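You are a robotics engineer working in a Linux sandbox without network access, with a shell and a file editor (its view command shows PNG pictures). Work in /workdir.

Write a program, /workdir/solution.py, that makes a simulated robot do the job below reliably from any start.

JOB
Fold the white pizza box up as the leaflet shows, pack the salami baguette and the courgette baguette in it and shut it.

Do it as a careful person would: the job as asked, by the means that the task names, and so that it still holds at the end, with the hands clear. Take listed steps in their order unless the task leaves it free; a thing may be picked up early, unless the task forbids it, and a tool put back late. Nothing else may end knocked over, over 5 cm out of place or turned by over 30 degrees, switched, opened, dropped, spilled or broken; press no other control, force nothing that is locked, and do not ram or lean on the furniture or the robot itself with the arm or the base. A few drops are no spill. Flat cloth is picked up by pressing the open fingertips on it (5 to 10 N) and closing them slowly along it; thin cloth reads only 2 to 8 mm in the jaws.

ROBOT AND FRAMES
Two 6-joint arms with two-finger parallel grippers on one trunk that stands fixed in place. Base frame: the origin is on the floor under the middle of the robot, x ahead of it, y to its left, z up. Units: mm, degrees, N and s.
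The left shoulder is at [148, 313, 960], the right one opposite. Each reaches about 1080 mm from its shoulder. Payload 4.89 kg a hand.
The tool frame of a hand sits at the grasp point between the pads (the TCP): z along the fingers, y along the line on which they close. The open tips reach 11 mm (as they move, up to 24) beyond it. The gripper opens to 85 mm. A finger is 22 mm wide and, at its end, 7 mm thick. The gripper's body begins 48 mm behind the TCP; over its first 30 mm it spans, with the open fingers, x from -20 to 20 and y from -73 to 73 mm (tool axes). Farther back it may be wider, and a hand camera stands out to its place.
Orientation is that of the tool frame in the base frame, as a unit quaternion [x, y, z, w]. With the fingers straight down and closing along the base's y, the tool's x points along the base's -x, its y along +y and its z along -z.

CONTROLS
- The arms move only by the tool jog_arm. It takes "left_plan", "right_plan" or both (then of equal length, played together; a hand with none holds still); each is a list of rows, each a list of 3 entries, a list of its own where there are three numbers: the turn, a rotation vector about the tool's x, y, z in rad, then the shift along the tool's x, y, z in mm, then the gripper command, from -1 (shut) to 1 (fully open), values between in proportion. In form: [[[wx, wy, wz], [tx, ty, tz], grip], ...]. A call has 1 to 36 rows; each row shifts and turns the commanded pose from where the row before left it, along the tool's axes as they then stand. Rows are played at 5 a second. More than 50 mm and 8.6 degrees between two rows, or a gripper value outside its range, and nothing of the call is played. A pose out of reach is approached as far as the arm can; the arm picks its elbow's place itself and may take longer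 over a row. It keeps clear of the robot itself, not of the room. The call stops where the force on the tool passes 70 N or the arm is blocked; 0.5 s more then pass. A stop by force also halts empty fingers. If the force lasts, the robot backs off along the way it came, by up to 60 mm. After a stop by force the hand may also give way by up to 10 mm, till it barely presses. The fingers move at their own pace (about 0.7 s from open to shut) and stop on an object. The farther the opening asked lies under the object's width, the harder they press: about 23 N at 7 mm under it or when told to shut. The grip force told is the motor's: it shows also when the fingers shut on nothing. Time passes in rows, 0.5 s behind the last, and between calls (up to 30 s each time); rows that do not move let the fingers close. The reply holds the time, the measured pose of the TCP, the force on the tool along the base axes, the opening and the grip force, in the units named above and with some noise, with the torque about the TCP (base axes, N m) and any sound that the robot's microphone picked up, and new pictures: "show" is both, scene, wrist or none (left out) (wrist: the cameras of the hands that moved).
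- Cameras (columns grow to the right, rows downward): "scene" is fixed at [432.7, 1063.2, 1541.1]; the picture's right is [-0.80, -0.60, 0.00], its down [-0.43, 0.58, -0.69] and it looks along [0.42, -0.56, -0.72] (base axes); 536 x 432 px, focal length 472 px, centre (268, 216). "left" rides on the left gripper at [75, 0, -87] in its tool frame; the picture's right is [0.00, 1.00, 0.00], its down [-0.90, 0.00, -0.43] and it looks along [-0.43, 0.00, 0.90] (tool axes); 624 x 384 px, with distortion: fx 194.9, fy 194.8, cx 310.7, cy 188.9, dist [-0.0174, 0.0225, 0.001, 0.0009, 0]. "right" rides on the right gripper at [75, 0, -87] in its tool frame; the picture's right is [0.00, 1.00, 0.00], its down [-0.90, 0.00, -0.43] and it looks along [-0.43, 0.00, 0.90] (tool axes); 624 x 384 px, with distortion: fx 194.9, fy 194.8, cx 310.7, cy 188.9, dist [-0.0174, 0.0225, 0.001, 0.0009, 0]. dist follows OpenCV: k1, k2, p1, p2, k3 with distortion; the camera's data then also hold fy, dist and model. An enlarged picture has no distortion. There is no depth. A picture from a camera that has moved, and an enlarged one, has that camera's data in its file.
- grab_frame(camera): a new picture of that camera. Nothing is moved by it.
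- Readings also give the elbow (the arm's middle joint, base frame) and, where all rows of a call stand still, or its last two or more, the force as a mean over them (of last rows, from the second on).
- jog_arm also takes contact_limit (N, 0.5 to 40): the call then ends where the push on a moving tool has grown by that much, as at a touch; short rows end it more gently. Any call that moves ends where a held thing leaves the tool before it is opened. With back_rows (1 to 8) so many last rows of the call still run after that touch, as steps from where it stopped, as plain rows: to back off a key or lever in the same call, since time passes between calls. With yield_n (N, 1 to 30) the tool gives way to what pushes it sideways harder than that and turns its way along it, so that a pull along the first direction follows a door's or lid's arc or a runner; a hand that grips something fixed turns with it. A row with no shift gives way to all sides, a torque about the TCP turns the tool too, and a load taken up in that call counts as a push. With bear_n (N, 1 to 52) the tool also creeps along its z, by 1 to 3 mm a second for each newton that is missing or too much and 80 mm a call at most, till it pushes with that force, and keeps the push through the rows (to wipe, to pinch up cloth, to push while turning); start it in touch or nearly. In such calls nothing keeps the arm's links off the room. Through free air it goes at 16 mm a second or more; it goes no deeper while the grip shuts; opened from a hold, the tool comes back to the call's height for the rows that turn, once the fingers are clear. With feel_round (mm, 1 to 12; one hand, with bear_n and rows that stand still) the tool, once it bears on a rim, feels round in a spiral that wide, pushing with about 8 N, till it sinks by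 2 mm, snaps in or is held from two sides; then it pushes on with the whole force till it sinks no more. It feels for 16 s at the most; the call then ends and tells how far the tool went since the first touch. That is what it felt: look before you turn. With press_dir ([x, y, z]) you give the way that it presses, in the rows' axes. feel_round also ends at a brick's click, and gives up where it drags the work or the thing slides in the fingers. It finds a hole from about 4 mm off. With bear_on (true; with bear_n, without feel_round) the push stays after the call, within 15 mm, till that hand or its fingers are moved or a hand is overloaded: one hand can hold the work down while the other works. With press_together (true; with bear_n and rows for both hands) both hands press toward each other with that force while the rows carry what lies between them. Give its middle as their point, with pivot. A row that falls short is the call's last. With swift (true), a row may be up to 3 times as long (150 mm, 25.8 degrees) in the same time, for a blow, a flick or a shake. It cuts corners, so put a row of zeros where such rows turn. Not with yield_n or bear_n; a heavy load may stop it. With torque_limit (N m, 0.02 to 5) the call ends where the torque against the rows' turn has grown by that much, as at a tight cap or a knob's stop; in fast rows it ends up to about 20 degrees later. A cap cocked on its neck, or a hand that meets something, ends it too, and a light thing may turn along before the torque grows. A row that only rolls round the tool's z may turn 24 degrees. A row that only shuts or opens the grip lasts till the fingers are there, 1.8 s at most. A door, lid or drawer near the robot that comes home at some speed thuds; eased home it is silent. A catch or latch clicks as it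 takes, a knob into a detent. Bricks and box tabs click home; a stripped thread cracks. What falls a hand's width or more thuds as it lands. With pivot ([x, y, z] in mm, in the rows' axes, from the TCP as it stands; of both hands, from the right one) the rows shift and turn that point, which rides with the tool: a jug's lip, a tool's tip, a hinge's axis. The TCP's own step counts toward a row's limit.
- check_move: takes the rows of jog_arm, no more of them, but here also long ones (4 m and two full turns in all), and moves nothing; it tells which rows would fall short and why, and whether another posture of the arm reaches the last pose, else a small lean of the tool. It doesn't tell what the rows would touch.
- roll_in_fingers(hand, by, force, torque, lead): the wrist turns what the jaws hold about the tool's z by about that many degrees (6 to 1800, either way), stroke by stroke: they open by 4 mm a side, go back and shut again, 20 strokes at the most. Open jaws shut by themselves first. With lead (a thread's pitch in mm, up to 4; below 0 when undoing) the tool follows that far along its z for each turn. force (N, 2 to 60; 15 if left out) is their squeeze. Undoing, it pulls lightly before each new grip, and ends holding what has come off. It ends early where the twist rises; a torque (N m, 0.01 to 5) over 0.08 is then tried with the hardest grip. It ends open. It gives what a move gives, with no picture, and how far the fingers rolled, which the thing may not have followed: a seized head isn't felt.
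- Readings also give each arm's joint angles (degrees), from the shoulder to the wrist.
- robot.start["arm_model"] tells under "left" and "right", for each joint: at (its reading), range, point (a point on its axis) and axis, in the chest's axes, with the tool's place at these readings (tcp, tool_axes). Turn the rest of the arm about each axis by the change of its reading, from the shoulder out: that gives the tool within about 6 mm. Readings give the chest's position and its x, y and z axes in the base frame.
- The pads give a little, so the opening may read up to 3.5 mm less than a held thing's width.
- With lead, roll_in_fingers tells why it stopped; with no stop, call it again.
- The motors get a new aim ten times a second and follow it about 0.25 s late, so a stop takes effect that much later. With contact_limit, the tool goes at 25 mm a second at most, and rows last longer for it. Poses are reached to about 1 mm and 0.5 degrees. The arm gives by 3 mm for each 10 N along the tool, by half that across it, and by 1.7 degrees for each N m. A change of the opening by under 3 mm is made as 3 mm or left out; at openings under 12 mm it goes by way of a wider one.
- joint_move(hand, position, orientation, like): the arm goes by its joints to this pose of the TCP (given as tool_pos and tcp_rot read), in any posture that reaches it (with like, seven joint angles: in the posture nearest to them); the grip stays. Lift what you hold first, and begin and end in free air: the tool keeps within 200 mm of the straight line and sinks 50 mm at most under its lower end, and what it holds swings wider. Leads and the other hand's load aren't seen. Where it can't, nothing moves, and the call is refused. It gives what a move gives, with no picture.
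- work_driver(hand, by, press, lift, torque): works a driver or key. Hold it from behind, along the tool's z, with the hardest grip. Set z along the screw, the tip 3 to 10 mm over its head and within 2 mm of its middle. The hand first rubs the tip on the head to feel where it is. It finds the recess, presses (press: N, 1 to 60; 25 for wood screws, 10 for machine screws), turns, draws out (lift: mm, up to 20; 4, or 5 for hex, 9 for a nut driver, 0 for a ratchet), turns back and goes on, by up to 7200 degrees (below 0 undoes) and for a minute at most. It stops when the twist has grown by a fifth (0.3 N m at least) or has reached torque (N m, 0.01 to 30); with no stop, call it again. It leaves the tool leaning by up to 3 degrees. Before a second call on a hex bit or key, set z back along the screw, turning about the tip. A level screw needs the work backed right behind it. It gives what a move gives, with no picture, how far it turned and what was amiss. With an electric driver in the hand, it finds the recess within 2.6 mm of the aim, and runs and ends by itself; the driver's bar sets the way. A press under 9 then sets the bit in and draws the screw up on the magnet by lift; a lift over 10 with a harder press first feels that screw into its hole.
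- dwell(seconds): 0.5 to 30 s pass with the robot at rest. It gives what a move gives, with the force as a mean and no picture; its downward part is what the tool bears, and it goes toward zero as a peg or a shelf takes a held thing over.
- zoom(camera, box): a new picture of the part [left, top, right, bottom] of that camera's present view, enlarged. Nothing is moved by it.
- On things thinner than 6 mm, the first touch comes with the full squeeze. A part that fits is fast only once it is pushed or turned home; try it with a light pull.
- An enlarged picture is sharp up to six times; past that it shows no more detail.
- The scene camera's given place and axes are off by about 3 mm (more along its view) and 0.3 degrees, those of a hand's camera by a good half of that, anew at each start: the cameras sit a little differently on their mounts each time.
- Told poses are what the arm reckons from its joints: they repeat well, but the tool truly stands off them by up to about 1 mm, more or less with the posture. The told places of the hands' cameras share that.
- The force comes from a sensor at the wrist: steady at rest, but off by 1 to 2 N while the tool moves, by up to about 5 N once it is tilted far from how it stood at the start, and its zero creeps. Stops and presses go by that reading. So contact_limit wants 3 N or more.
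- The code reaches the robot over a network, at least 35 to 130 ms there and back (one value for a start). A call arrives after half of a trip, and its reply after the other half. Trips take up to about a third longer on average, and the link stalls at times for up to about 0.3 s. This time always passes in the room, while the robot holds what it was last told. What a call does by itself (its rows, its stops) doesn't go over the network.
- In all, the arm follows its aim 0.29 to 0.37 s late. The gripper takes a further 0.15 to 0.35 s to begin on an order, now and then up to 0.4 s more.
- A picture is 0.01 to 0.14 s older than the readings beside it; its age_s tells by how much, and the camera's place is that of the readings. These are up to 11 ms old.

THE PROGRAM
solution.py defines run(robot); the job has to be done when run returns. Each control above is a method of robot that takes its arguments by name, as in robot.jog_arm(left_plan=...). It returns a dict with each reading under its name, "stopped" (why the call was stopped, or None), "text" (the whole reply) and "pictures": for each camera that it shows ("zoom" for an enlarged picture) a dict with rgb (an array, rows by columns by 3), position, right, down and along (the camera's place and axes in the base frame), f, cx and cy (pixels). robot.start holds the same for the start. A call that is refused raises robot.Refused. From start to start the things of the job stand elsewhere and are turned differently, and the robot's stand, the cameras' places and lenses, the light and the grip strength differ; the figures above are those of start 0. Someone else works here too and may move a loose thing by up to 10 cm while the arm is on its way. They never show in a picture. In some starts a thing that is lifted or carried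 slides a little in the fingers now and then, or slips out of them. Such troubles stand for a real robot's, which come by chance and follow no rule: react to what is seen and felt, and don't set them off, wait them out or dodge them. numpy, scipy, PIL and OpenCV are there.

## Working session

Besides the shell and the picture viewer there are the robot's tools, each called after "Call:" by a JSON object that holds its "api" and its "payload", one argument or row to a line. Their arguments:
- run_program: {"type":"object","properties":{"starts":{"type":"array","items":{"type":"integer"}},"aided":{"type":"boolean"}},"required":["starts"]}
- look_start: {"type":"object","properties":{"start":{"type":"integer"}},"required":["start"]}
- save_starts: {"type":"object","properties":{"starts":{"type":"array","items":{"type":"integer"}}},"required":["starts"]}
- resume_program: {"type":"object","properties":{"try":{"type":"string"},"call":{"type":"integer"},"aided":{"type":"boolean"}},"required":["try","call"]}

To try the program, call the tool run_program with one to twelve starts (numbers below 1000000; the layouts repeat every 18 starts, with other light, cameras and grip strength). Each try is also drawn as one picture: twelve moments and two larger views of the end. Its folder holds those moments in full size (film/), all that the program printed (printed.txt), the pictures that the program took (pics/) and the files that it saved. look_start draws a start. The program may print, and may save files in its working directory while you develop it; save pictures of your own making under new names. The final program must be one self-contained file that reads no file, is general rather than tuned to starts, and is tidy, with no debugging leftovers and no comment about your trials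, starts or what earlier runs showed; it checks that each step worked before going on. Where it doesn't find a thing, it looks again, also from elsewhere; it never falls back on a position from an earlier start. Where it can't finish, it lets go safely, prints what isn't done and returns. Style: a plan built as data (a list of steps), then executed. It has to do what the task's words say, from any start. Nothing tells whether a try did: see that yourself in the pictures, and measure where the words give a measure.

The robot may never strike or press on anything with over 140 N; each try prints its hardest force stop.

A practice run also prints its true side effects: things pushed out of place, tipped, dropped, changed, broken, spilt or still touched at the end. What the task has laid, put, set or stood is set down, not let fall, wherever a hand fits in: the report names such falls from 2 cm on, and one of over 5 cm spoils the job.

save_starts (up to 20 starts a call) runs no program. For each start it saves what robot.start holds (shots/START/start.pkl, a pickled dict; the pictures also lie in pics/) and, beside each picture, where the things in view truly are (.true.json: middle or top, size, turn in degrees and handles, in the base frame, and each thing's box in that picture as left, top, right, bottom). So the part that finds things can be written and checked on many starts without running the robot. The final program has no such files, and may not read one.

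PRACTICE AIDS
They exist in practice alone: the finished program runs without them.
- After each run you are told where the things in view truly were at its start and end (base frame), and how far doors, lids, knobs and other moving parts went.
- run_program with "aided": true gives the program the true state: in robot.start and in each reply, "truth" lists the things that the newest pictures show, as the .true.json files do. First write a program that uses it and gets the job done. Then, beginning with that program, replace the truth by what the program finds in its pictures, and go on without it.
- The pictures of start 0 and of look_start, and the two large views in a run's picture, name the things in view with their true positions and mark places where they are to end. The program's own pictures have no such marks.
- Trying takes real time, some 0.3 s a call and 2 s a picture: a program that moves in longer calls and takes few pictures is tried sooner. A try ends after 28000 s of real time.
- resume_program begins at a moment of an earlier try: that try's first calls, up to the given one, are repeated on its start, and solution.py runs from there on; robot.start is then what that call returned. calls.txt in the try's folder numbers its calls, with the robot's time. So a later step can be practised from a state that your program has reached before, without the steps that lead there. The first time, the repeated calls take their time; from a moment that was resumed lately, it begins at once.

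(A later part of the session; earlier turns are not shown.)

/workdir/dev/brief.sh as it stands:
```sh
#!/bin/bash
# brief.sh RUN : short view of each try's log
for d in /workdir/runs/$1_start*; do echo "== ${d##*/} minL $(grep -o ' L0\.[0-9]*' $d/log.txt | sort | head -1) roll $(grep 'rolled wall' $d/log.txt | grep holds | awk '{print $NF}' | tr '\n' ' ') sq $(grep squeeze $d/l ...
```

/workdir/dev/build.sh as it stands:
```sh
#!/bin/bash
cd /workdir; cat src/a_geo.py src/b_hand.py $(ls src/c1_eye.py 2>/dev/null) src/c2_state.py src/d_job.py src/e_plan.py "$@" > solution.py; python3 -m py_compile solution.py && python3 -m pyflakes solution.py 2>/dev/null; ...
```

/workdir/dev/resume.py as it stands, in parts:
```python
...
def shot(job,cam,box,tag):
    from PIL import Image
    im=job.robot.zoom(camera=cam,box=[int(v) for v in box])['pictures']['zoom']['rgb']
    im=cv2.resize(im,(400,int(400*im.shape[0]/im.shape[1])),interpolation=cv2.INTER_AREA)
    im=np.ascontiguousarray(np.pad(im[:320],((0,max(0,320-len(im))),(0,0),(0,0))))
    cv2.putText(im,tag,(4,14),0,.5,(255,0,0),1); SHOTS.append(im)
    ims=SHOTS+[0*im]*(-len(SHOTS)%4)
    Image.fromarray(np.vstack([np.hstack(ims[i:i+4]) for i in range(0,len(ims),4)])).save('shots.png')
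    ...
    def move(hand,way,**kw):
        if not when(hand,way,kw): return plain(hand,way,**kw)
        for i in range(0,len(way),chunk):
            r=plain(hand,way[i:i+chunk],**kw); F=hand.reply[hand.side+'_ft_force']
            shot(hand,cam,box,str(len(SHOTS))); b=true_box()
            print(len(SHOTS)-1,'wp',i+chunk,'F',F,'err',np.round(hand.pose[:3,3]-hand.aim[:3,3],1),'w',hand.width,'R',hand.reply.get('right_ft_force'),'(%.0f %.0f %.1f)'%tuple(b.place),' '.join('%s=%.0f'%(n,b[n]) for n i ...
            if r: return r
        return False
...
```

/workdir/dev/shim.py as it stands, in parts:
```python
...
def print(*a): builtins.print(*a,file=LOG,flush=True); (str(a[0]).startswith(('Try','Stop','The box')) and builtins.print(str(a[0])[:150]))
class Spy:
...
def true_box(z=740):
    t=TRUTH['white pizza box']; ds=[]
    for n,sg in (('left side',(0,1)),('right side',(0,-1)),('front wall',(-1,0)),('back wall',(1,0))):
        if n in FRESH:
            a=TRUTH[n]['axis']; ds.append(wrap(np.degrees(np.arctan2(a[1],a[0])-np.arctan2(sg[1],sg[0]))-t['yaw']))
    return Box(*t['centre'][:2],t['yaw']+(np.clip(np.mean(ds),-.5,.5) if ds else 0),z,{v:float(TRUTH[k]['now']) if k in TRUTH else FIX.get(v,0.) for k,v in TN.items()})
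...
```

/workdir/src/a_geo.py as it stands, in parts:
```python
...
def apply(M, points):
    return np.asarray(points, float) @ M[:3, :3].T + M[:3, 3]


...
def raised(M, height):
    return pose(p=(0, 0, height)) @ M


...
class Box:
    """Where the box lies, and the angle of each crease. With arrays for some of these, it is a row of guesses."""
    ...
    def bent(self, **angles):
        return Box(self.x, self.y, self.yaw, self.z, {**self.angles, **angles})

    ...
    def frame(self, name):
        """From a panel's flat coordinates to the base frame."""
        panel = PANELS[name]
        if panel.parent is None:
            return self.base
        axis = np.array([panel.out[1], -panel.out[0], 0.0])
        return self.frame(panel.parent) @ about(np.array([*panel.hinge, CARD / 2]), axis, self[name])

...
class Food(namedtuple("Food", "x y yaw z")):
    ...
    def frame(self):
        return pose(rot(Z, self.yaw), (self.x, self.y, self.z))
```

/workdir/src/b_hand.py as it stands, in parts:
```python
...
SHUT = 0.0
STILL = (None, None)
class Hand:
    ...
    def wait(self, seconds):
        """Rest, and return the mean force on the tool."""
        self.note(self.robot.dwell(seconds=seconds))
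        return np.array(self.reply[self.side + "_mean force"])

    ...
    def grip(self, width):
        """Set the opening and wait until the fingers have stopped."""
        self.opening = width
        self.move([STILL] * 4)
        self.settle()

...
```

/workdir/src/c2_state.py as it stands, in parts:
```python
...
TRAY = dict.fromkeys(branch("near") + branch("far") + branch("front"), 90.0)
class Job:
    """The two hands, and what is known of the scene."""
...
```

Call:
{"api": "run_program", "payload": {
  "starts": [5,9003,9013,9043,3617,9052],
  "aided": true
}}

```text
start 5: the program ran to its end; ended at 1074 s after 437 calls; force stops 0; side effects: none; picture: runs/071_start5/film.png
truly, at the start (base frame, mm): white pizza box middle [738.0, 522.0, 741.0], turned -17.0 degrees; salami baguette middle [792.0, 232.0, 763.0], turned 171.0 degrees; white pizza box inside top [738.0, 523.0, 743.0], turned -17.0 degrees; courgette baguette middle [770.0, 143.0, 763.0], turned 163.0 degrees; white pizza box left front ear middle [592.0, 438.0, 741.0], turned to -0.0 degrees (shut 90.0, open 0.0); white pizza box left side middle [627.0, 555.0, 741.0], turned to 0.0 degrees (shut 90.0, open 0.0); red plug middle [756.0, -58.0, 747.0], turned -81.0 degrees; white pizza box wall top middle [695.0, 380.0, 741.0], turned to -0.0 degrees (shut 90.0, open 0.0); white pizza box inner wall middle [687.0, 354.0, 741.0], turned to 0.0 degrees (shut 90.0, open 0.0); white pizza box front wall middle [703.0, 406.0, 741.0], turned to -0.0 degrees (shut 90.0, open 0.0); yellow plug middle [758.0, -198.0, 747.0], turned -81.0 degrees; white pizza box left back ear middle [662.0, 670.0, 741.0], turned to 0.0 degrees (shut 90.0, open 0.0); serving board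 middle [781.0, 188.0, 746.0], turned 166.0 degrees; white pizza box right front ear middle [813.0, 371.0, 741.0], turned to -0.0 degrees (shut 90.0, open 0.0); white pizza box back wall middle [773.0, 637.0, 741.0], turned to -0.0 degrees (shut 90.0, open 0.0)
truly, at the end (base frame, mm): white pizza box middle [704.0, 456.0, 741.0], turned 15.0 degrees; salami baguette middle [743.0, 463.0, 754.0], turned 106.0 degrees; white pizza box inside top [704.0, 457.0, 743.0], turned 15.0 degrees; courgette baguette middle [666.0, 444.0, 754.0], turned 104.0 degrees; white pizza box lid middle [702.0, 462.0, 786.0], turned to 94.4 degrees (shut 90.0, open 0.0); white pizza box wall top middle [728.0, 365.0, 789.0], turned to 93.0 degrees (shut 90.0, open 0.0); white pizza box right lid wing middle [785.0, 481.0, 768.0], turned to 96.2 degrees (shut 90.0, open 0.0); white pizza box right side middle [793.0, 479.0, 766.0], turned to 89.7 degrees (shut 90.0, open 0.0); white pizza box right front ear middle [788.0, 381.0, 766.0], turned to 89.6 degrees (shut 90.0, open 0.0); white pizza box right back ear middle [743.0, 562.0, 766.0], turned to 89.4 degrees (shut 90.0, open 0.0); white pizza box inner wall middle [727.0, 369.0, 766.0], turned to 86.2 degrees (shut 90.0, open 0.0); white pizza box lid flap middle [726.0, 373.0, 764.0], turned to 85.3 degrees (shut 90.0, open 0.0); white pizza box front wall middle [729.0, 362.0, 766.0], turned to 89.4 degrees (shut 90.0, open 0.0); white pizza box back wall middle [679.0, 550.0, 766.0], turned to 87.5 degrees (shut 90.0, open 0.0); white pizza box left lid wing middle [621.0, 438.0, 768.0], turned to 96.8 degrees (shut 90.0, open 0.0); white pizza box left side middle [616.0, 432.0, 766.0], turned to 90.0 degrees (shut 90.0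, open 0.0)
truly, parts that move: white pizza box left front ear turns from 90 (shut) to 0 (open) degrees: -0 at the start, -27.8 to 151.9 on the way, 89.6 at the end; white pizza box left side turns from 90 (shut) to 0 (open) degrees: 0 at the start, 0 to 147.9 on the way, 90 at the end; white pizza box wall top turns from 90 (shut) to 0 (open) degrees: -0 at the start, -0.1 to 94.7 on the way, 93 at the end; white pizza box inner wall turns from 90 (shut) to 0 (open) degrees: 0 at the start, -0.3 to 124.3 on the way, 86.2 at the end; white pizza box front wall turns from 90 (shut) to 0 (open) degrees: -0 at the start, -0.9 to 90.5 on the way, 89.4 at the end; white pizza box left back ear turns from 90 (shut) to 0 (open) degrees: 0 at the start, -27.8 to 152.1 on the way, 90.5 at the end; white pizza box right front ear turns from 90 (shut) to 0 (open) degrees: -0 at the start, -27.8 to 152.1 on the way, 89.6 at the end; white pizza box back wall turns from 90 (shut) to 0 (open) degrees: -0 at the start, -0.8 to 90.5 on the way, 87.5 at the end
The box is folded, packed and shut.

start 9003: the program ran to its end; ended at 801 s after 325 calls; force stops 0; side effects: none; picture: runs/071_start9003/film.png
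truly, at the start (base frame, mm): white pizza box middle [796.0, 499.0, 741.0], turned 18.0 degrees; salami baguette middle [748.0, 189.0, 763.0], turned 172.0 degrees; white pizza box inside top [795.0, 501.0, 743.0], turned 18.0 degrees; courgette baguette middle [728.0, 99.0, 763.0], turned 164.0 degrees; white pizza box left back ear middle [648.0, 577.0, 741.0], turned to 0.0 degrees (shut 90.0, open 0.0); white pizza box left lid wing middle [620.0, 693.0, 741.0], turned to 0.0 degrees (shut 90.0, open 0.0); white pizza box left side middle [686.0, 462.0, 741.0], turned to 0.0 degrees (shut 90.0, open 0.0); red plug middle [756.0, -58.0, 747.0], turned -81.0 degrees; white pizza box lid middle [721.0, 723.0, 741.0], turned to 0.0 degrees (shut 90.0, open 0.0); white pizza box back wall middle [757.0, 614.0, 741.0], turned to -0.0 degrees (shut 90.0, open 0.0); serving board middle [738.0, 145.0, 746.0], turned 167.0 degrees; yellow plug middle [758.0, -198.0, 747.0], turned -81.0 degrees; white pizza box lid flap middle [686.0, 829.0, 741.0], turned to 0.0 degrees (shut 90.0, open 0.0); white pizza box left front ear middle [725.0, 346.0, 741.0], turned to -0.0 degrees (shut 90.0, open 0.0)
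truly, at the end (base frame, mm): white pizza box middle [663.0, 525.0, 742.0], turned -30.0 degrees; salami baguette middle [748.0, 189.0, 763.0], turned 172.0 degrees; white pizza box inside top [664.0, 527.0, 743.0], turned -30.0 degrees; courgette baguette middle [728.0, 99.0, 763.0], turned 164.0 degrees; white pizza box right back ear middle [770.0, 571.0, 769.0], turned to 89.7 degrees (shut 90.0, open 0.0); white pizza box left back ear middle [654.0, 639.0, 767.0], turned to 90.3 degrees (shut 90.0, open 0.0); white pizza box right side middle [745.0, 477.0, 765.0], turned to 81.4 degrees (shut 90.0, open 0.0); white pizza box back wall middle [725.0, 629.0, 742.0], turned to -0.1 degrees (shut 90.0, open 0.0); white pizza box lid middle [783.0, 729.0, 741.0], turned to 0.1 degrees (shut 90.0, open 0.0); white pizza box left side middle [583.0, 572.0, 766.0], turned to 86.9 degrees (shut 90.0, open 0.0); white pizza box right lid wing middle [876.0, 678.0, 742.0], turned to 1.2 degrees (shut 90.0, open 0.0); white pizza box inner wall middle [601.0, 418.0, 792.0], turned to 63.6 degrees (shut 90.0, open 0.0); white pizza box right front ear middle [670.0, 403.0, 769.0], turned to 73.0 degrees (shut 90.0, open 0.0); red plug middle [756.0, -58.0, 747.0], turned -81.0 degrees; white pizza box left lid wing middle [693.0, 785.0, 742.0], turned to 1.1 degrees (shut 90.0, open 0.0); yellow plug middle [758.0, -198.0, 747.0], turned -81.0 degrees
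truly, parts that move: white pizza box left back ear turns from 90 (shut) to 0 (open) degrees: 0 at the start, -27.8 to 152.4 on the way, 90.3 at the end; white pizza box left lid wing turns from 90 (shut) to 0 (open) degrees: 0 at the start, 0 to 1.4 on the way, 1.1 at the end; white pizza box left side turns from 90 (shut) to 0 (open) degrees: 0 at the start, 0 to 147.6 on the way, 86.9 at the end; white pizza box lid turns from 90 (shut) to 0 (open) degrees: 0 at the start, -1.9 to 2 on the way, 0.1 at the end; white pizza box back wall turns from 90 (shut) to 0 (open) degrees: -0 at the start, -3.2 to 2.1 on the way, -0.1 at the end; white pizza box lid flap turns from 90 (shut) to 0 (open) degrees: 0 at the start, 0 to 0 on the way, 0 at the end; white pizza box left front ear turns from 90 (shut) to 0 (open) degrees: -0 at the start, -27.8 to 151.8 on the way, 86.8 at the end; white pizza box right back ear turns from 90 (shut) to 0 (open) degrees: 0 at the start, -27.3 to 151.5 on the way, 89.7 at the end
Trying to fold the front wall up and roll it over into its slots: the right hand missed the rolled wall.
Trying to fold the front wall up and roll it over into its slots: the left hand holds no rolled wall: the fingers stand at 18.4 mm.
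Stopped: could not fold the front wall up and roll it over into its slots. Not done: fold the front wall up and roll it over into its slots; raise the

start 9013: the program ran to its end; ended at 1116 s after 457 calls; force stops 0; side effects: none; picture: runs/071_start9013/film.png
truly, at the start (base frame, mm): white pizza box middle [853.0, 483.0, 741.0], turned -3.0 degrees; salami baguette middle [819.0, 124.0, 763.0], turned 58.0 degrees; white pizza box inside top [853.0, 485.0, 743.0], turned -3.0 degrees; courgette baguette middle [746.0, 179.0, 763.0], turned 50.0 degrees; white pizza box left side middle [738.0, 490.0, 741.0], turned to 0.0 degrees (shut 90.0, open 0.0); white pizza box left back ear middle [744.0, 610.0, 741.0], turned to 0.0 degrees (shut 90.0, open 0.0); white pizza box left front ear middle [731.0, 368.0, 741.0], turned to -0.0 degrees (shut 90.0, open 0.0); white pizza box back wall middle [860.0, 604.0, 741.0], turned to -0.0 degrees (shut 90.0, open 0.0); white pizza box front wall middle [846.0, 363.0, 741.0], turned to -0.0 degrees (shut 90.0, open 0.0); white pizza box left lid wing middle [761.0, 728.0, 741.0], turned to 0.0 degrees (shut 90.0, open 0.0); red plug middle [756.0, -58.0, 747.0], turned -81.0 degrees; white pizza box wall top middle [845.0, 336.0, 741.0], turned to -0.0 degrees (shut 90.0, open 0.0); white pizza box inner wall middle [843.0, 309.0, 741.0], turned to 0.0 degrees (shut 90.0, open 0.0); yellow plug middle [758.0, -198.0, 747.0], turned -81.0 degrees; white pizza box lid middle [866.0, 719.0, 741.0], turned to 0.0 degrees (shut 90.0, open 0.0); serving board middle [783.0, 151.0, 746.0], turned 53.0 degrees
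truly, at the end (base frame, mm): white pizza box middle [708.0, 455.0, 741.0], turned 15.0 degrees; salami baguette middle [747.0, 464.0, 754.0], turned 105.0 degrees; white pizza box inside top [707.0, 456.0, 743.0], turned 15.0 degrees; courgette baguette middle [670.0, 443.0, 754.0], turned 103.0 degrees; white pizza box lid middle [706.0, 462.0, 786.0], turned to 94.5 degrees (shut 90.0, open 0.0); white pizza box wall top middle [732.0, 364.0, 789.0], turned to 92.8 degrees (shut 90.0, open 0.0); white pizza box right lid wing middle [789.0, 481.0, 767.0], turned to 95.9 degrees (shut 90.0, open 0.0); white pizza box right side middle [797.0, 478.0, 766.0], turned to 89.6 degrees (shut 90.0, open 0.0); white pizza box right front ear middle [792.0, 380.0, 766.0], turned to 89.6 degrees (shut 90.0, open 0.0); white pizza box right back ear middle [747.0, 562.0, 766.0], turned to 89.4 degrees (shut 90.0, open 0.0); white pizza box inner wall middle [731.0, 368.0, 766.0], turned to 86.3 degrees (shut 90.0, open 0.0); white pizza box lid flap middle [729.0, 372.0, 763.0], turned to 85.2 degrees (shut 90.0, open 0.0); white pizza box front wall middle [732.0, 361.0, 766.0], turned to 89.4 degrees (shut 90.0, open 0.0); white pizza box back wall middle [683.0, 549.0, 766.0], turned to 87.5 degrees (shut 90.0, open 0.0); white pizza box left lid wing middle [625.0, 438.0, 767.0], turned to 96.5 degrees (shut 90.0, open 0.0); white pizza box left side middle [619.0, 432.0, 766.0], turned to 89.9 degrees (shut 90.0, open 0.0)
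truly, parts that move: white pizza box left side turns from 90 (shut) to 0 (open) degrees: 0 at the start, 0 to 146.5 on the way, 89.9 at the end; white pizza box left back ear turns from 90 (shut) to 0 (open) degrees: 0 at the start, -25.3 to 151.7 on the way, 90.2 at the end; white pizza box left front ear turns from 90 (shut) to 0 (open) degrees: -0 at the start, -24.8 to 151.7 on the way, 89.6 at the end; white pizza box back wall turns from 90 (shut) to 0 (open) degrees: -0 at the start, -1 to 90.5 on the way, 87.5 at the end; white pizza box front wall turns from 90 (shut) to 0 (open) degrees: -0 at the start, -0.8 to 90.5 on the way, 89.4 at the end; white pizza box left lid wing turns from 90 (shut) to 0 (open) degrees: 0 at the start, 0 to 163 on the way, 96.5 at the end; white pizza box wall top turns from 90 (shut) to 0 (open) degrees: -0 at the start, -0.2 to 94.6 on the way, 92.8 at the end; white pizza box inner wall turns from 90 (shut) to 0 (open) degrees: 0 at the start, -0.4 to 126.5 on the way, 86.3 at the end
The box is folded, packed and shut.

start 9043: the program ran to its end; ended at 1101 s after 449 calls; force stops 0; side effects: none; picture: runs/071_start9043/film.png
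truly, at the start (base frame, mm): white pizza box middle [758.0, 537.0, 741.0], turned 14.0 degrees; salami baguette middle [823.0, 193.0, 763.0], turned 89.0 degrees; white pizza box inside top [757.0, 538.0, 743.0], turned 14.0 degrees; courgette baguette middle [732.0, 203.0, 763.0], turned 81.0 degrees; white pizza box left back ear middle [616.0, 625.0, 741.0], turned to 0.0 degrees (shut 90.0, open 0.0); white pizza box left lid wing middle [596.0, 743.0, 741.0], turned to 0.0 degrees (shut 90.0, open 0.0); red plug middle [756.0, -8.0, 747.0], turned -81.0 degrees; white pizza box left side middle [646.0, 508.0, 741.0], turned to 0.0 degrees (shut 90.0, open 0.0); serving board middle [778.0, 198.0, 746.0], turned 84.0 degrees; white pizza box back wall middle [728.0, 654.0, 741.0], turned to -0.0 degrees (shut 90.0, open 0.0); yellow plug middle [758.0, -148.0, 747.0], turned -81.0 degrees; white pizza box lid middle [700.0, 766.0, 741.0], turned to 0.0 degrees (shut 90.0, open 0.0); white pizza box left front ear middle [676.0, 390.0, 741.0], turned to -0.0 degrees (shut 90.0, open 0.0); white pizza box lid flap middle [673.0, 873.0, 741.0], turned to 0.0 degrees (shut 90.0, open 0.0)
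truly, at the end (base frame, mm): white pizza box middle [706.0, 457.0, 741.0], turned 15.0 degrees; white pizza box inside top [705.0, 458.0, 743.0], turned 15.0 degrees; courgette baguette middle [667.0, 445.0, 754.0], turned 104.0 degrees; white pizza box lid middle [704.0, 464.0, 786.0], turned to 94.5 degrees (shut 90.0, open 0.0); white pizza box wall top middle [730.0, 366.0, 789.0], turned to 93.2 degrees (shut 90.0, open 0.0); white pizza box right lid wing middle [787.0, 483.0, 767.0], turned to 95.8 degrees (shut 90.0, open 0.0); white pizza box right side middle [794.0, 480.0, 766.0], turned to 89.7 degrees (shut 90.0, open 0.0); white pizza box right front ear middle [790.0, 383.0, 766.0], turned to 89.6 degrees (shut 90.0, open 0.0); white pizza box right back ear middle [744.0, 564.0, 766.0], turned to 89.4 degrees (shut 90.0, open 0.0); white pizza box inner wall middle [729.0, 370.0, 766.0], turned to 86.0 degrees (shut 90.0, open 0.0); white pizza box lid flap middle [728.0, 374.0, 763.0], turned to 85.2 degrees (shut 90.0, open 0.0); white pizza box front wall middle [731.0, 363.0, 766.0], turned to 89.4 degrees (shut 90.0, open 0.0); white pizza box back wall middle [681.0, 551.0, 766.0], turned to 87.5 degrees (shut 90.0, open 0.0); white pizza box left lid wing middle [623.0, 439.0, 767.0], turned to 96.3 degrees (shut 90.0, open 0.0); white pizza box left side middle [617.0, 433.0, 766.0], turned to 89.9 degrees (shut 90.0, open 0.0); white pizza box left back ear middle [619.0, 530.0, 766.0], turned to 89.4 degrees (shut 90.0, open 0.0)
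truly, parts that move: white pizza box left back ear turns from 90 (shut) to 0 (open) degrees: 0 at the start, -27.8 to 152.4 on the way, 89.4 at the end; white pizza box left lid wing turns from 90 (shut) to 0 (open) degrees: 0 at the start, 0 to 162.8 on the way, 96.3 at the end; white pizza box left side turns from 90 (shut) to 0 (open) degrees: 0 at the start, 0 to 147.8 on the way, 89.9 at the end; white pizza box back wall turns from 90 (shut) to 0 (open) degrees: -0 at the start, -1.6 to 90.5 on the way, 87.5 at the end; white pizza box lid turns from 90 (shut) to 0 (open) degrees: 0 at the start, -2.9 to 94.5 on the way, 94.5 at the end; white pizza box left front ear turns from 90 (shut) to 0 (open) degrees: -0 at the start, -27.8 to 151.3 on the way, 89.6 at the end; white pizza box lid flap turns from 90 (shut) to 0 (open) degrees: 0 at the start, 0 to 117.3 on the way, 85.2 at the end; white pizza box right side turns from 90 (shut) to 0 (open) degrees: 0 at the start, 0 to 148 on the way, 89.7 at the end
The box is folded, packed and shut.

start 3617: the program ran to its end; ended at 1117 s after 457 calls; force stops 0; side effects: none; picture: runs/071_start3617/film.png
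truly, at the start (base frame, mm): white pizza box middle [835.0, 557.0, 741.0], turned 18.0 degrees; salami baguette middle [811.0, 114.0, 763.0], turned -26.0 degrees; white pizza box inside top [834.0, 559.0, 743.0], turned 18.0 degrees; courgette baguette middle [859.0, 193.0, 763.0], turned -34.0 degrees; white pizza box left back ear middle [688.0, 637.0, 741.0], turned to 0.0 degrees (shut 90.0, open 0.0); red plug middle [806.0, -58.0, 747.0], turned -81.0 degrees; white pizza box left side middle [725.0, 522.0, 741.0], turned to 0.0 degrees (shut 90.0, open 0.0); white pizza box left lid wing middle [661.0, 753.0, 741.0], turned to 0.0 degrees (shut 90.0, open 0.0); yellow plug middle [808.0, -198.0, 747.0], turned -81.0 degrees; white pizza box left front ear middle [762.0, 406.0, 741.0], turned to -0.0 degrees (shut 90.0, open 0.0); serving board middle [835.0, 153.0, 746.0], turned -31.0 degrees
truly, at the end (base frame, mm): white pizza box middle [748.0, 443.0, 741.0], turned 16.0 degrees; salami baguette middle [787.0, 453.0, 754.0], turned -72.0 degrees; white pizza box inside top [748.0, 445.0, 743.0], turned 16.0 degrees; white pizza box lid middle [746.0, 450.0, 786.0], turned to 94.5 degrees (shut 90.0, open 0.0); white pizza box wall top middle [775.0, 353.0, 789.0], turned to 92.9 degrees (shut 90.0, open 0.0); white pizza box right lid wing middle [829.0, 471.0, 767.0], turned to 96.0 degrees (shut 90.0, open 0.0); white pizza box right side middle [836.0, 469.0, 766.0], turned to 89.7 degrees (shut 90.0, open 0.0); white pizza box right back ear middle [784.0, 551.0, 766.0], turned to 89.4 degrees (shut 90.0, open 0.0); white pizza box inner wall middle [773.0, 357.0, 766.0], turned to 86.2 degrees (shut 90.0, open 0.0); white pizza box back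 wall middle [721.0, 537.0, 766.0], turned to 87.5 degrees (shut 90.0, open 0.0); white pizza box lid flap middle [772.0, 361.0, 763.0], turned to 85.2 degrees (shut 90.0, open 0.0); white pizza box front wall middle [775.0, 350.0, 766.0], turned to 89.4 degrees (shut 90.0, open 0.0); white pizza box left lid wing middle [666.0, 423.0, 767.0], turned to 96.6 degrees (shut 90.0, open 0.0); white pizza box left side middle [660.0, 417.0, 766.0], turned to 89.6 degrees (shut 90.0, open 0.0); white pizza box left back ear middle [660.0, 514.0, 766.0], turned to 89.4 degrees (shut 90.0, open 0.0); white pizza box left front ear middle [715.0, 336.0, 766.0], turned to 89.6 degrees (shut 90.0, open 0.0)
truly, parts that move: white pizza box left back ear turns from 90 (shut) to 0 (open) degrees: 0 at the start, -27.8 to 152.5 on the way, 89.4 at the end; white pizza box left side turns from 90 (shut) to 0 (open) degrees: 0 at the start, 0 to 147.3 on the way, 89.6 at the end; white pizza box left lid wing turns from 90 (shut) to 0 (open) degrees: 0 at the start, 0 to 163.3 on the way, 96.6 at the end; white pizza box left front ear turns from 90 (shut) to 0 (open) degrees: -0 at the start, -27.3 to 151.4 on the way, 89.6 at the end; white pizza box back wall turns from 90 (shut) to 0 (open) degrees: -0 at the start, -1.5 to 90 on the way, 87.5 at the end; white pizza box front wall turns from 90 (shut) to 0 (open) degrees: -0 at the start, -0.5 to 90.5 on the way, 89.4 at the end; white pizza box right side turns from 90 (shut) to 0 (open) degrees: 0 at the start, 0 to 147.2 on the way, 89.7 at the end; white pizza box wall top turns from 90 (shut) to 0 (open) degrees: -0 at the start, -0.2 to 94.7 on the way, 92.9 at the end
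The box is folded, packed and shut.

start 9052: the program ran to its end; ended at 1065 s after 444 calls; force stops 0; side effects: none; picture: runs/071_start9052/film.png
truly, at the start (base frame, mm): white pizza box middle [784.0, 493.0, 741.0], turned -9.0 degrees; salami baguette middle [734.0, 135.0, 763.0], turned -18.0 degrees; white pizza box inside top [785.0, 495.0, 743.0], turned -9.0 degrees; courgette baguette middle [771.0, 220.0, 763.0], turned -26.0 degrees; white pizza box left front ear middle [651.0, 390.0, 741.0], turned to -0.0 degrees (shut 90.0, open 0.0); red plug middle [756.0, -58.0, 747.0], turned -81.0 degrees; white pizza box left side middle [670.0, 511.0, 741.0], turned to 0.0 degrees (shut 90.0, open 0.0); serving board middle [752.0, 177.0, 746.0], turned -23.0 degrees; yellow plug middle [758.0, -198.0, 747.0], turned -81.0 degrees; white pizza box left back ear middle [689.0, 630.0, 741.0], turned to 0.0 degrees (shut 90.0, open 0.0); white pizza box front wall middle [766.0, 374.0, 741.0], turned to -0.0 degrees (shut 90.0, open 0.0); white pizza box wall top middle [762.0, 347.0, 741.0], turned to -0.0 degrees (shut 90.0, open 0.0); white pizza box inner wall middle [757.0, 320.0, 741.0], turned to 0.0 degrees (shut 90.0, open 0.0)
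truly, at the end (base frame, mm): white pizza box middle [706.0, 447.0, 741.0], turned 15.0 degrees; salami baguette middle [745.0, 461.0, 754.0], turned -73.0 degrees; white pizza box inside top [705.0, 449.0, 743.0], turned 15.0 degrees; courgette baguette middle [665.0, 440.0, 754.0], turned -75.0 degrees; white pizza box lid middle [704.0, 454.0, 786.0], turned to 94.5 degrees (shut 90.0, open 0.0); white pizza box wall top middle [731.0, 357.0, 790.0], turned to 89.8 degrees (shut 90.0, open 0.0); white pizza box right lid wing middle [787.0, 474.0, 767.0], turned to 95.5 degrees (shut 90.0, open 0.0); white pizza box right side middle [794.0, 472.0, 766.0], turned to 89.6 degrees (shut 90.0, open 0.0); white pizza box right back ear middle [743.0, 555.0, 766.0], turned to 89.5 degrees (shut 90.0, open 0.0); white pizza box right front ear middle [791.0, 374.0, 766.0], turned to 89.6 degrees (shut 90.0, open 0.0); white pizza box back wall middle [680.0, 541.0, 766.0], turned to 87.5 degrees (shut 90.0, open 0.0); white pizza box inner wall middle [730.0, 361.0, 766.0], turned to 89.3 degrees (shut 90.0, open 0.0); white pizza box lid flap middle [728.0, 365.0, 763.0], turned to 85.2 degrees (shut 90.0, open 0.0); white pizza box front wall middle [732.0, 354.0, 766.0], turned to 89.4 degrees (shut 90.0, open 0.0); white pizza box left lid wing middle [623.0, 429.0, 767.0], turned to 96.6 degrees (shut 90.0, open 0.0); white pizza box left side middle [618.0, 423.0, 766.0], turned to 90.0 degrees (shut 90.0, open 0.0)
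truly, parts that move: white pizza box left front ear turns from 90 (shut) to 0 (open) degrees: -0 at the start, -27.8 to 152.8 on the way, 89.6 at the end; white pizza box left side turns from 90 (shut) to 0 (open) degrees: 0 at the start, 0 to 147.9 on the way, 90 at the end; white pizza box left back ear turns from 90 (shut) to 0 (open) degrees: 0 at the start, -27.8 to 152.4 on the way, 90.6 at the end; white pizza box front wall turns from 90 (shut) to 0 (open) degrees: -0 at the start, -1.6 to 90.6 on the way, 89.4 at the end; white pizza box wall top turns from 90 (shut) to 0 (open) degrees: -0 at the start, -0.2 to 91.6 on the way, 89.8 at the end; white pizza box inner wall turns from 90 (shut) to 0 (open) degrees: 0 at the start, -0.4 to 128.8 on the way, 89.3 at the end; white pizza box back wall turns from 90 (shut) to 0 (open) degrees: -0 at the start, -1.6 to 89.8 on the way, 87.5 at the end; white pizza box right back ear turns from 90 (shut) to 0 (open) degrees: 0 at the start, -27 to 151.7 on the way, 89.5 at the end
The box is folded, packed and shut.
```

```bash
cd /workdir && dev/brief.sh 071
```

```text
== 071_start3617 minL  L0.42 roll 11.1  sq 49.3:1.93 49.3:0.43 48.9:0.93 48.5:1.87 
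   [183] left-the-tool rise roll_front_wall row 4 (left hand):  [1.3, -0.1, 1.3]
   [200] left-the-tool press_tabs_home roll_front_wall row 3 (left hand):  [3.3, 0.3, 0.5]
[457] t=1117 (748.2 443.8 16.3) L0.68 err 0.2 0.8 0.0 back=87 lid=95 flap=53/85 top=90/93 s c
== 071_start5 minL  L0.57 roll 10.5  sq 49.3:2.03 49.3:1.37 
[437] t=1074 (703.5 455.5 14.9) L0.78 err -0.5 -0.5 0.4 back=87 lid=95 flap=54/85 top=90/93 s c
== 071_start9003 minL  L0.36 roll 11.2 15.5 18.4 mm.  sq 
   [21] left-the-tool rise calibrate row 4 (left hand):  [-0.2, 0.1, 0.4]
   [184] left-the-tool rise roll_front_wall row 4 (left hand):  [-2.6, 1.6, 6.0]
   [199] left-the-tool press_tabs_home roll_front_wall row 3 (left hand):  [-1.5, 3.6, 5.2]
   [249] left-the-tool rise roll_front_wall row 4 (left hand):  [-2.3, 3.1, 5.7]
Trying to fold the front wall up and roll it over into its slots: the right hand missed the rolled wall.
   [298] left-the-tool rise roll_front_wall row 4 (left hand):  [-2.4, 1.5, 5.4]
Trying to fold the front wall up and roll it over into its slots: the left hand holds no rolled wall: the fingers stand at 18.4 mm
Stopped: could not fold the front wall up and roll it over into its slots. Not done: fold the front wall up and roll it over into 
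[325] t=800 (663.4 525.1 -30.5) L0.47 err 0.4 0.1 0.0 front=26/33 top=35 inner=75/64
== 071_start9013 minL  L0.53 roll 11.5  sq 49.3:1.10 48.9:1.60 49.3:1.13 48.9:1.73 
   [446] left-the-tool follow shut_lid row 22 (left hand): [-4.2, -0.1, 18.4]
[457] t=1116 (707.5 454.5 14.8) L0.76 err -0.5 -0.5 0.3 back=87 lid=95 flap=54/85 top=90/93 s c
== 071_start9043 minL  L0.50 roll 10.3  sq 49.3:1.67 49.3:0.60 48.9:2.93 
   [21] left-the-tool rise calibrate row 4 (left hand):  [-0.4, 0.0, 1.0]
   [198] left-the-tool press_tabs_home roll_front_wall row 3 (left hand):  [-0.1, 2.4, 1.8]
   [410] left-the-tool grip pick row 4 (left hand):  [0.3, -0.4, 0.6]
   [438] left-the-tool follow shut_lid row 26 (left hand): [-2.5, 0.0, 18.1]
[449] t=1100 (705.2 455.8 14.9) L0.72 err -0.8 -1.2 -0.1 back=87 lid=95 flap=53/85 top=90/93 s c
== 071_start9052 minL  L0.55 roll 10.0  sq 49.3:1.80 49.3:1.17 48.9:2.43 
[444] t=1065 (705.0 449.4 15.4) L0.76 err -1.0 2.4 -0.1 back=87 lid=95 flap=53/85 top=90 s c
```

```bash
cd /workdir && awk '/\[1[5-9][0-9]\]|\[[23][0-9][0-9]\]|Trying/' runs/071_start9003/log.txt | cut -c1-170 | head -70; echo; grep -A14 "holds left rolled" runs/071_start9043/log.txt | cut -c1-150; ls runs/071_start9003 runs/071_start9003/film | tr '\n' ' '
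```

```text
[158] t=424 (663.1 526.6 -30.0) L0.63 err 0.1 -0.4 -0.1 near=87 nfe=93 nbe=91 far=85 ffe=93/90 fbe=89
   [167] holds left card 3.2
[176] t=464 (665.0 527.5 -30.2) L0.60 err 0.0 -0.5 -0.0 near=87 nfe=93 nbe=91 far=85 ffe=93/90 fbe=89 inner=47
   [179] STOP stopped in row 18 (left hand): the force on the tool changed by as muc
   [184] left-the-tool rise roll_front_wall row 4 (left hand):  [-2.6, 1.6, 6.0]
   [191] holds left rolled wall 11.2
   [194] press 10.4 [-2.14, 0.82, 4.46] [-2.29, 1.68, 3.24] [617.4, 432.6, 816.6]
   [196] press 10.1 [-2.29, -0.05, 4.27] [-2.18, 2.8, 13.43] [617.8, 433.6, 811.2]
   [198] press 10.1 [-2.61, -0.73, 4.67] [-1.82, 4.48, 16.83] [617.8, 433.5, 811.0]
   [199] left-the-tool press_tabs_home roll_front_wall row 3 (left hand):  [-1.5, 3.6, 5.2]
   [201] press 10.8 [-0.9, -2.13, -0.04] [-0.22, 6.25, 21.19] [617.7, 433.3, 809.7]
   [203] press 10.8 [-0.32, -1.89, -0.24] [-1.9, 5.23, 25.84] [617.7, 433.3, 809.6]
   [205] press 10.8 [0.01, -1.61, -0.24] [-2.4, 4.65, 30.63] [617.7, 433.3, 809.5]
   [207] press 10.8 [0.27, -1.48, -0.21] [-2.64, 4.38, 35.39] [617.6, 433.2, 809.4]
   [209] press 10.8 [0.5, -1.36, -0.2] [-2.83, 4.2, 39.99] [617.5, 433.1, 809.3]
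   [211] press 10.8 [0.6, -1.24, -0.2] [-2.89, 4.14, 43.03] [617.5, 433.1, 809.2]
   [213] press 10.8 [0.79, -0.86, -0.23] [-2.54, 2.0, 47.62] [617.8, 433.4, 809.1]
   [215] press 10.8 [0.96, -0.69, -0.23] [-2.66, 1.88, 52.02] [617.8, 433.5, 809.0]
   [217] press 10.8 [1.25, -0.59, -0.21] [-3.6, 3.35, 56.63] [617.7, 433.5, 808.9]
   [219] press 10.8 [1.46, -0.41, -0.23] [-3.83, 3.26, 60.7] [618.0, 433.9, 808.6]
   [220] press 10.8 [1.32, -0.4, -0.21] [-3.82, 3.33, 60.7] [618.0, 433.9, 808.6]
[229] t=571 (713.4 501.5 -29.7) L0.36 err 0.4 0.5 -0.2 front=56/85 top=32/48 inner=75/72
   [234] holds left side 2.9
[241] t=602 (663.8 525.2 -30.2) L0.58 err -0.2 0.2 -0.3 front=56/52 top=32/39 inner=75/71
   [244] STOP stopped in row 18 (left hand): the force on the tool changed by as muc
   [249] left-the-tool rise roll_front_wall row 4 (left hand):  [-2.3, 3.1, 5.7]
   [256] holds left rolled wall 15.5
   [259] press 14.0 [-6.58, 1.39, 14.52] [-1.92, 2.15, 2.92] [617.1, 430.3, 817.9]
   [261] press 13.7 [-4.18, 0.83, 11.36] [-2.67, 0.0, 6.45] [616.9, 429.6, 806.5]
   [263] press 13.7 [-3.8, 0.91, 11.12] [-3.99, -0.9, 8.75] [617.0, 429.4, 805.5]
   [265] press 13.7 [-2.76, 1.83, 10.66] [-5.11, -3.1, 12.29] [617.1, 429.6, 804.4]
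   [267] press 13.7 [-2.25, 2.33, 10.23] [-5.6, -4.17, 13.97] [616.8, 429.5, 802.9]
   [269] press 13.7 [-1.75, 2.83, 9.93] [-5.83, -4.75, 14.14] [616.6, 429.2, 800.7]
Trying to fold the front wall up and roll it over into its slots: the right hand missed the rolled wall.
[278] t=684 (753.6 527.2 -37.1) L0.48 err 0.6 -0.8 0.2 front=43/38 top=25/33 inner=67/61
   [283] holds left side 2.9
[290] t=711 (664.7 524.6 -30.1) L0.42 err -0.3 -0.4 -0.3 front=44/38 top=25/33 inner=67/61
   [293] STOP stopped in row 18 (left hand): the force on the tool changed by as muc
   [298] left-the-tool rise roll_front_wall row 4 (left hand):  [-2.4, 1.5, 5.4]
   [304] holds left rolled wall 18.4
Trying to fold the front wall up and roll it over into its slots: the left hand holds no rolled wall: the fingers stand at 18.4 mm.
[313] t=775 (682.5 547.8 -32.0) L0.46 err 0.5 -0.2 -0.0 front=40/33 top=23/35 inner=71/64
   [318] holds left side 2.9
[325] t=800 (663.4 525.1 -30.5) L0.47 err 0.4 0.1 0.0 front=26/33 top=35 inner=75/64

   [192] holds left rolled wall 10.3
   [195] press 10.3 [-1.73, 0.41, 5.0] [-1.48, 0.24, -0.44] [613.9, 432.9, 815.3]
   [197] press 9.6 [-1.06, -0.03, 3.61] [-0.35, 2.3, 13.22] [614.2, 433.7, 811.8]
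   [198] left-the-tool press_tabs_home roll_front_wall row 3 (left hand):  [-0.1, 2.4, 1.8]
   [200] press 10.0 [-0.95, -2.75, -0.08] [1.18, 2.76, 16.42] [614.3, 433.6, 810.7]
   [202] press 9.6 [-1.21, -2.86, -0.2] [1.05, 3.05, 17.35] [614.3, 434.2, 809.6]
   [203] heard click, click
   [204] press 9.6 [-1.18, -2.91, -0.38] [0.05, 4.37, 20.98] [614.3, 434.1, 809.0]
   [206] press 9.6 [-0.8, -2.68, -0.87] [-0.41, 3.77, 25.73] [614.3, 434.2, 808.8]
   [208] press 9.6 [-0.69, -2.51, -1.09] [-0.05, 3.86, 28.24] [614.4, 434.3, 808.3]
   [210] press 9.6 [-0.31, -2.2, -1.43] [-0.62, 3.68, 32.53] [614.6, 434.5, 807.4]
   [212] press 9.6 [-0.09, -1.95, -1.67] [-1.03, 3.1, 36.39] [614.6, 434.5, 806.8]
   [214] press 9.6 [0.03, -1.83, -1.89] [-1.26, 2.7, 39.78] [614.5, 434.4, 806.7]
   [215] press 9.6 [-0.04, -1.82, -1.91] [-1.35, 2.68, 39.76] [614.5, 434.4, 806.7]
[224] t=564 (707.8 499.6 -29.8) L0.63 err -0.2 -1.4 0.1 front=90 top=90/93 inner=90/86
runs/071_start9003: calls.txt film film.png log.txt look_004.pkl look_007.pkl look_010.pkl look_013.pkl look_016.pkl look_025.pkl look_028.pkl look_031.pkl look_034.pkl look_043.pkl look_057.pkl look_069.pkl look_090.pkl look_113.pkl look_128.pkl look_143.pkl look_158.pkl look_176.pkl look_229.pkl look_241.pkl look_278.pkl look_290.pkl look_313.pkl look_325.pkl pics printed.txt solution.py  runs/071_start9003/film: 00_0s.png 01_29s.png 02_63s.png 03_101s.png 04_138s.png 05_174s.png 06_227s.png 07_296s.png 08_374s.png 09_523s.png 10_648s.png 11_801s.png 
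```

```bash
cd /workdir && cat dev/resume.py dev/state.py; cat /tmp/r.py | head -60; sed -n '176,200p' runs/071_start9003/calls.txt | cut -c1-120; for d in runs/066_* runs/071_* runs/054_*; do echo $d $(awk '/holds left rolled/{f=1} f&&/press /{w=$3; printf "%s ",w} f&&/left-the-tool/{printf "* "} f&&/click/{printf "CLICK "; exit}' $d/log.txt); done
```

```text
# ---- resume helper
def resume_at(first,S,last=None):
    global PLAN
    k=[i for i,s in enumerate(PLAN) if first in s.what][0]
    e=None if last is None else [i for i,s in enumerate(PLAN) if last in s.what][0]+1
    PLAN=PLAN[k:e]; init=Job.__init__
    def again(job,robot):
        init(job,robot); job.box=Box(*S['prior']); job.mount=np.array(S['mount'])
        for q in ('loose','edge','hold','clicked','packed'): setattr(job,q,S[q])
        job.served=[Food(*f) for f in S['served']]; job.food={n:Food(*f) for n,f in S['food'].items()}
        if job.hold in ('vise','clamp'): job.right.opening=SHUT
        job.look()
    Job.__init__=again
SHOTS=[]
def shot(job,cam,box,tag):
    from PIL import Image
    im=job.robot.zoom(camera=cam,box=[int(v) for v in box])['pictures']['zoom']['rgb']
    im=cv2.resize(im,(400,int(400*im.shape[0]/im.shape[1])),interpolation=cv2.INTER_AREA)
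    im=np.ascontiguousarray(np.pad(im[:320],((0,max(0,320-len(im))),(0,0),(0,0))))
    cv2.putText(im,tag,(4,14),0,.5,(255,0,0),1); SHOTS.append(im)
    ims=SHOTS+[0*im]*(-len(SHOTS)%4)
    Image.fromarray(np.vstack([np.hstack(ims[i:i+4]) for i in range(0,len(ims),4)])).save('shots.png')
def trace(when,chunk=3,cam='left',box=(160,40,464,280),names=('back','lid','flap','near wing','far wing')):
    """log truth between chunks of the moves chosen by when(hand,way,options)"""
    plain=Hand.move
    def move(hand,way,**kw):
        if not when(hand,way,kw): return plain(hand,way,**kw)
        for i in range(0,len(way),chunk):
            r=plain(hand,way[i:i+chunk],**kw); F=hand.reply[hand.side+'_ft_force']
            shot(hand,cam,box,str(len(SHOTS))); b=true_box()
            print(len(SHOTS)-1,'wp',i+chunk,'F',F,'err',np.round(hand.pose[:3,3]-hand.aim[:3,3],1),'w',hand.width,'R',hand.reply.get('right_ft_force'),'(%.0f %.0f %.1f)'%tuple(b.place),' '.join('%s=%.0f'%(n,b[n]) for n in names))
            if r: return r
        return False
    Hand.move=move

import sys
CASES={}
def caller(*names): return lambda h,w,k: any(sys._getframe(i).f_code.co_name in names for i in (2,3))
_run2=run
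def run(robot):
    c=robot.start['clock']; CASES[min(CASES,key=lambda t:abs(t-c))](); _run2(robot)
import pickle,sys,json,numpy as np
k=pickle.load(open('/workdir/runs/%s/look_%03d.pkl'%(sys.argv[1],int(sys.argv[2])),'rb'))
print('S%s_%s='%(sys.argv[1].split('start')[1],sys.argv[2]),json.loads(json.dumps({q:k[q] for q in 'prior mount loose edge hold clicked packed served food'.split()},default=lambda a:np.asarray(a).tolist())))
def a():
    global TRIES; TRIES=1
    resume_at('roll it over',S3604_200,last='roll it over')
    trace(lambda h,w,k: len(w)>8 and sys._getframe(2).f_code.co_name=='roll_front_wall',chunk=5,box=(100,0,524,300),names=('front','top','inner','near front ear','far front ear'))
CASES.update({496:a})
176 464.6 s zoom
177 468.7 s jog_arm
178 470.3 s jog_arm
179 474.5 s jog_arm
180 476.2 s jog_arm
181 480.8 s jog_arm
182 482.2 s jog_arm
183 488.9 s jog_arm
184 490.7 s jog_arm
185 492.4 s jog_arm
186 494.1 s jog_arm
187 496.2 s jog_arm
188 498.4 s jog_arm
189 504.8 s jog_arm
190 505.9 s dwell
191 507.0 s dwell
192 509.8 s jog_arm
193 512.4 s jog_arm
194 514.0 s dwell
195 516.1 s jog_arm
196 517.2 s dwell
197 518.6 s jog_arm
198 519.7 s dwell
199 522.3 s jog_arm
200 523.3 s jog_arm
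runs/066_start3608 9.9 __pycache__ dev pics runs shots solution.py src start0 9.7 9.7 9.7 CLICK
runs/066_start3611 10.5 10.0 16.5 __pycache__ dev pics runs shots solution.py src start0 __pycache__ dev pics runs shots solution.py src start0 9.7 9.7 CLICK
runs/066_start3612 10.0 9.2 __pycache__ dev pics runs shots solution.py src start0 10.4 10.4 10.0 CLICK
runs/066_start3614 9.9 9.6 9.6 9.6 9.6 CLICK
runs/066_start3615 11.3 10.8 10.3 10.1 10.1 __pycache__ dev pics runs shots solution.py src start0 CLICK
runs/066_start3617
runs/071_start3617 10.7 10.5 10.1 __pycache__ dev pics runs shots solution.py src start0 9.2 9.2 CLICK
runs/071_start5 9.9 9.2 9.2 9.5 CLICK
runs/071_start9003 10.4 10.1 10.1 __pycache__ dev pics runs shots solution.py src start0 10.8 10.8 10.8 10.8 10.8 10.8 10.8 10.8 10.8 10.8 10.8 __pycache__ dev pics runs shots solution.py src start0 14.0 13.7 13.7 13.7 13.7 13.7 __pycache__ dev pics runs shots solution.py src start0 not
runs/071_start9013 11.2 10.5 10.0 10.0 CLICK
runs/071_start9043 10.3 9.6 __pycache__ dev pics runs shots solution.py src start0 10.0 9.6 CLICK
runs/071_start9052 10.0 18.9 9.2 9.2 9.2 9.2 9.6 CLICK
runs/054_start3600
runs/054_start3601
runs/054_start3604
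runs/054_start3606
runs/054_start3609
runs/054_start3610
```

```bash
cd /workdir && python3 dev/state.py 071_start9003 176 > /tmp/s.py && python3 dev/state.py 071_start9003 241 >> /tmp/s.py && cat > /tmp/r.py <<'E'
def run(robot):
    robot=Spy(robot); job=Job(robot); S=S9003_176; job.box=Box(713.0,501.0,-29.5,S['prior'][3],S['prior'][4]).bent(**TRAY)
    L,R=job.left,job.right
    def st(tag):
        L.wait(.5); r=L.reply; shot(job,'left',(200,120,424,300),tag); b=true_box(); inv=np.linalg.inv(b.base)
        tab=apply(inv@b.frame('inner'),(0,-200.5,1.5)); h=inv@L.pose
        print(tag,'w',r['left_grip_width'],r['left_gripper_force'],'L',r['left_mean force'],'Rz',r['right_mean force'][2],r['right_tool_pos'][2],'| f %.1f t %.1f i %.1f ears %.1f %.1f'%(b['front'],b['top'],b['inner'],b['near front ear'],b['far front ear']),'tab',np.round(tab[1:],1),'hand',np.round(h[:3,3],1),np.round(np.degrees(h[1,[0,2]]),1))
    print(robot.start['text'][:900])
    st('stuck')
    top=R.pose; R.aim=top
    R.move([(raised(top,12),None,3),STILL],give=50); st('lift12')
    R.move([(raised(top,18),None,3),STILL],give=50); st('lift18')
    L.grip(SHUT); st('shut')
    for d in range(12,-16,-3):
        R.move([(raised(top,d),None,2),STILL],give=50); st('d%d'%d)
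E
dev/build.sh dev/shim.py dev/resume.py /tmp/s.py /tmp/r.py
```

```text
(no output)
```

Call:
{"api": "resume_program", "payload": {
  "try": "071_start9003",
  "call": 201,
  "aided": true
}}

```text
start 9003: the program ran to its end; ended at 569 s after 42 calls; force stops 0; side effects: snack box front is still touched; snack box roll is still touched; snack box inner is still touched; picture: runs/072_start9003/film.png
truly, at the start (base frame, mm): white pizza box middle [796.0, 499.0, 741.0], turned 18.0 degrees; salami baguette middle [748.0, 189.0, 763.0], turned 172.0 degrees; white pizza box inside top [795.0, 501.0, 743.0], turned 18.0 degrees; courgette baguette middle [728.0, 99.0, 763.0], turned 164.0 degrees; white pizza box left back ear middle [648.0, 577.0, 741.0], turned to 0.0 degrees (shut 90.0, open 0.0); white pizza box left lid wing middle [620.0, 693.0, 741.0], turned to 0.0 degrees (shut 90.0, open 0.0); white pizza box left side middle [686.0, 462.0, 741.0], turned to 0.0 degrees (shut 90.0, open 0.0); red plug middle [756.0, -58.0, 747.0], turned -81.0 degrees; white pizza box lid middle [721.0, 723.0, 741.0], turned to 0.0 degrees (shut 90.0, open 0.0); white pizza box back wall middle [757.0, 614.0, 741.0], turned to -0.0 degrees (shut 90.0, open 0.0); serving board middle [738.0, 145.0, 746.0], turned 167.0 degrees; yellow plug middle [758.0, -198.0, 747.0], turned -81.0 degrees; white pizza box lid flap middle [686.0, 829.0, 741.0], turned to 0.0 degrees (shut 90.0, open 0.0); white pizza box left front ear middle [725.0, 346.0, 741.0], turned to -0.0 degrees (shut 90.0, open 0.0)
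truly, at the end (base frame, mm): white pizza box middle [712.0, 500.0, 742.0], turned -30.0 degrees; salami baguette middle [748.0, 189.0, 763.0], turned 172.0 degrees; white pizza box inside top [713.0, 501.0, 743.0], turned -30.0 degrees; courgette baguette middle [728.0, 99.0, 763.0], turned 164.0 degrees; white pizza box right front ear middle [721.0, 387.0, 766.0], turned to 89.6 degrees (shut 90.0, open 0.0); white pizza box wall top middle [666.0, 419.0, 791.0], turned to 71.7 degrees (shut 90.0, open 0.0); white pizza box inner wall middle [668.0, 421.0, 768.0], turned to 108.5 degrees (shut 90.0, open 0.0); white pizza box front wall middle [664.0, 416.0, 766.0], turned to 90.0 degrees (shut 90.0, open 0.0); white pizza box right side middle [792.0, 454.0, 766.0], turned to 88.4 degrees (shut 90.0, open 0.0); white pizza box left side middle [632.0, 545.0, 766.0], turned to 88.4 degrees (shut 90.0, open 0.0); white pizza box right back ear middle [815.0, 548.0, 766.0], turned to 90.1 degrees (shut 90.0, open 0.0); white pizza box left back ear middle [702.0, 613.0, 766.0], turned to 90.7 degrees (shut 90.0, open 0.0); white pizza box back wall middle [772.0, 604.0, 742.0], turned to -0.1 degrees (shut 90.0, open 0.0); serving board middle [738.0, 145.0, 746.0], turned 167.0 degrees; white pizza box lid middle [829.0, 705.0, 742.0], turned to 0.1 degrees (shut 90.0, open 0.0); white pizza box right lid wing middle [923.0, 655.0, 742.0], turned to 0.1 degrees (shut 90.0, open 0.0)
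truly, parts that move: white pizza box left back ear turns from 90 (shut) to 0 (open) degrees: 0 at the start, -27.8 to 152.4 on the way, 90.7 at the end; white pizza box left lid wing turns from 90 (shut) to 0 (open) degrees: 0 at the start, 0 to 1.4 on the way, 1.3 at the end; white pizza box left side turns from 90 (shut) to 0 (open) degrees: 0 at the start, 0 to 147.6 on the way, 88.4 at the end; white pizza box lid turns from 90 (shut) to 0 (open) degrees: 0 at the start, -0.4 to 0.2 on the way, 0.1 at the end; white pizza box back wall turns from 90 (shut) to 0 (open) degrees: -0 at the start, -0.9 to 2.1 on the way, -0.1 at the end; white pizza box lid flap turns from 90 (shut) to 0 (open) degrees: 0 at the start, 0 to 0 on the way, 0 at the end; white pizza box left front ear turns from 90 (shut) to 0 (open) degrees: -0 at the start, -27.8 to 151.8 on the way, 89.6 at the end; white pizza box right back ear turns from 90 (shut) to 0 (open) degrees: 0 at the start, -27.3 to 151.5 on the way, 90.1 at the end
```

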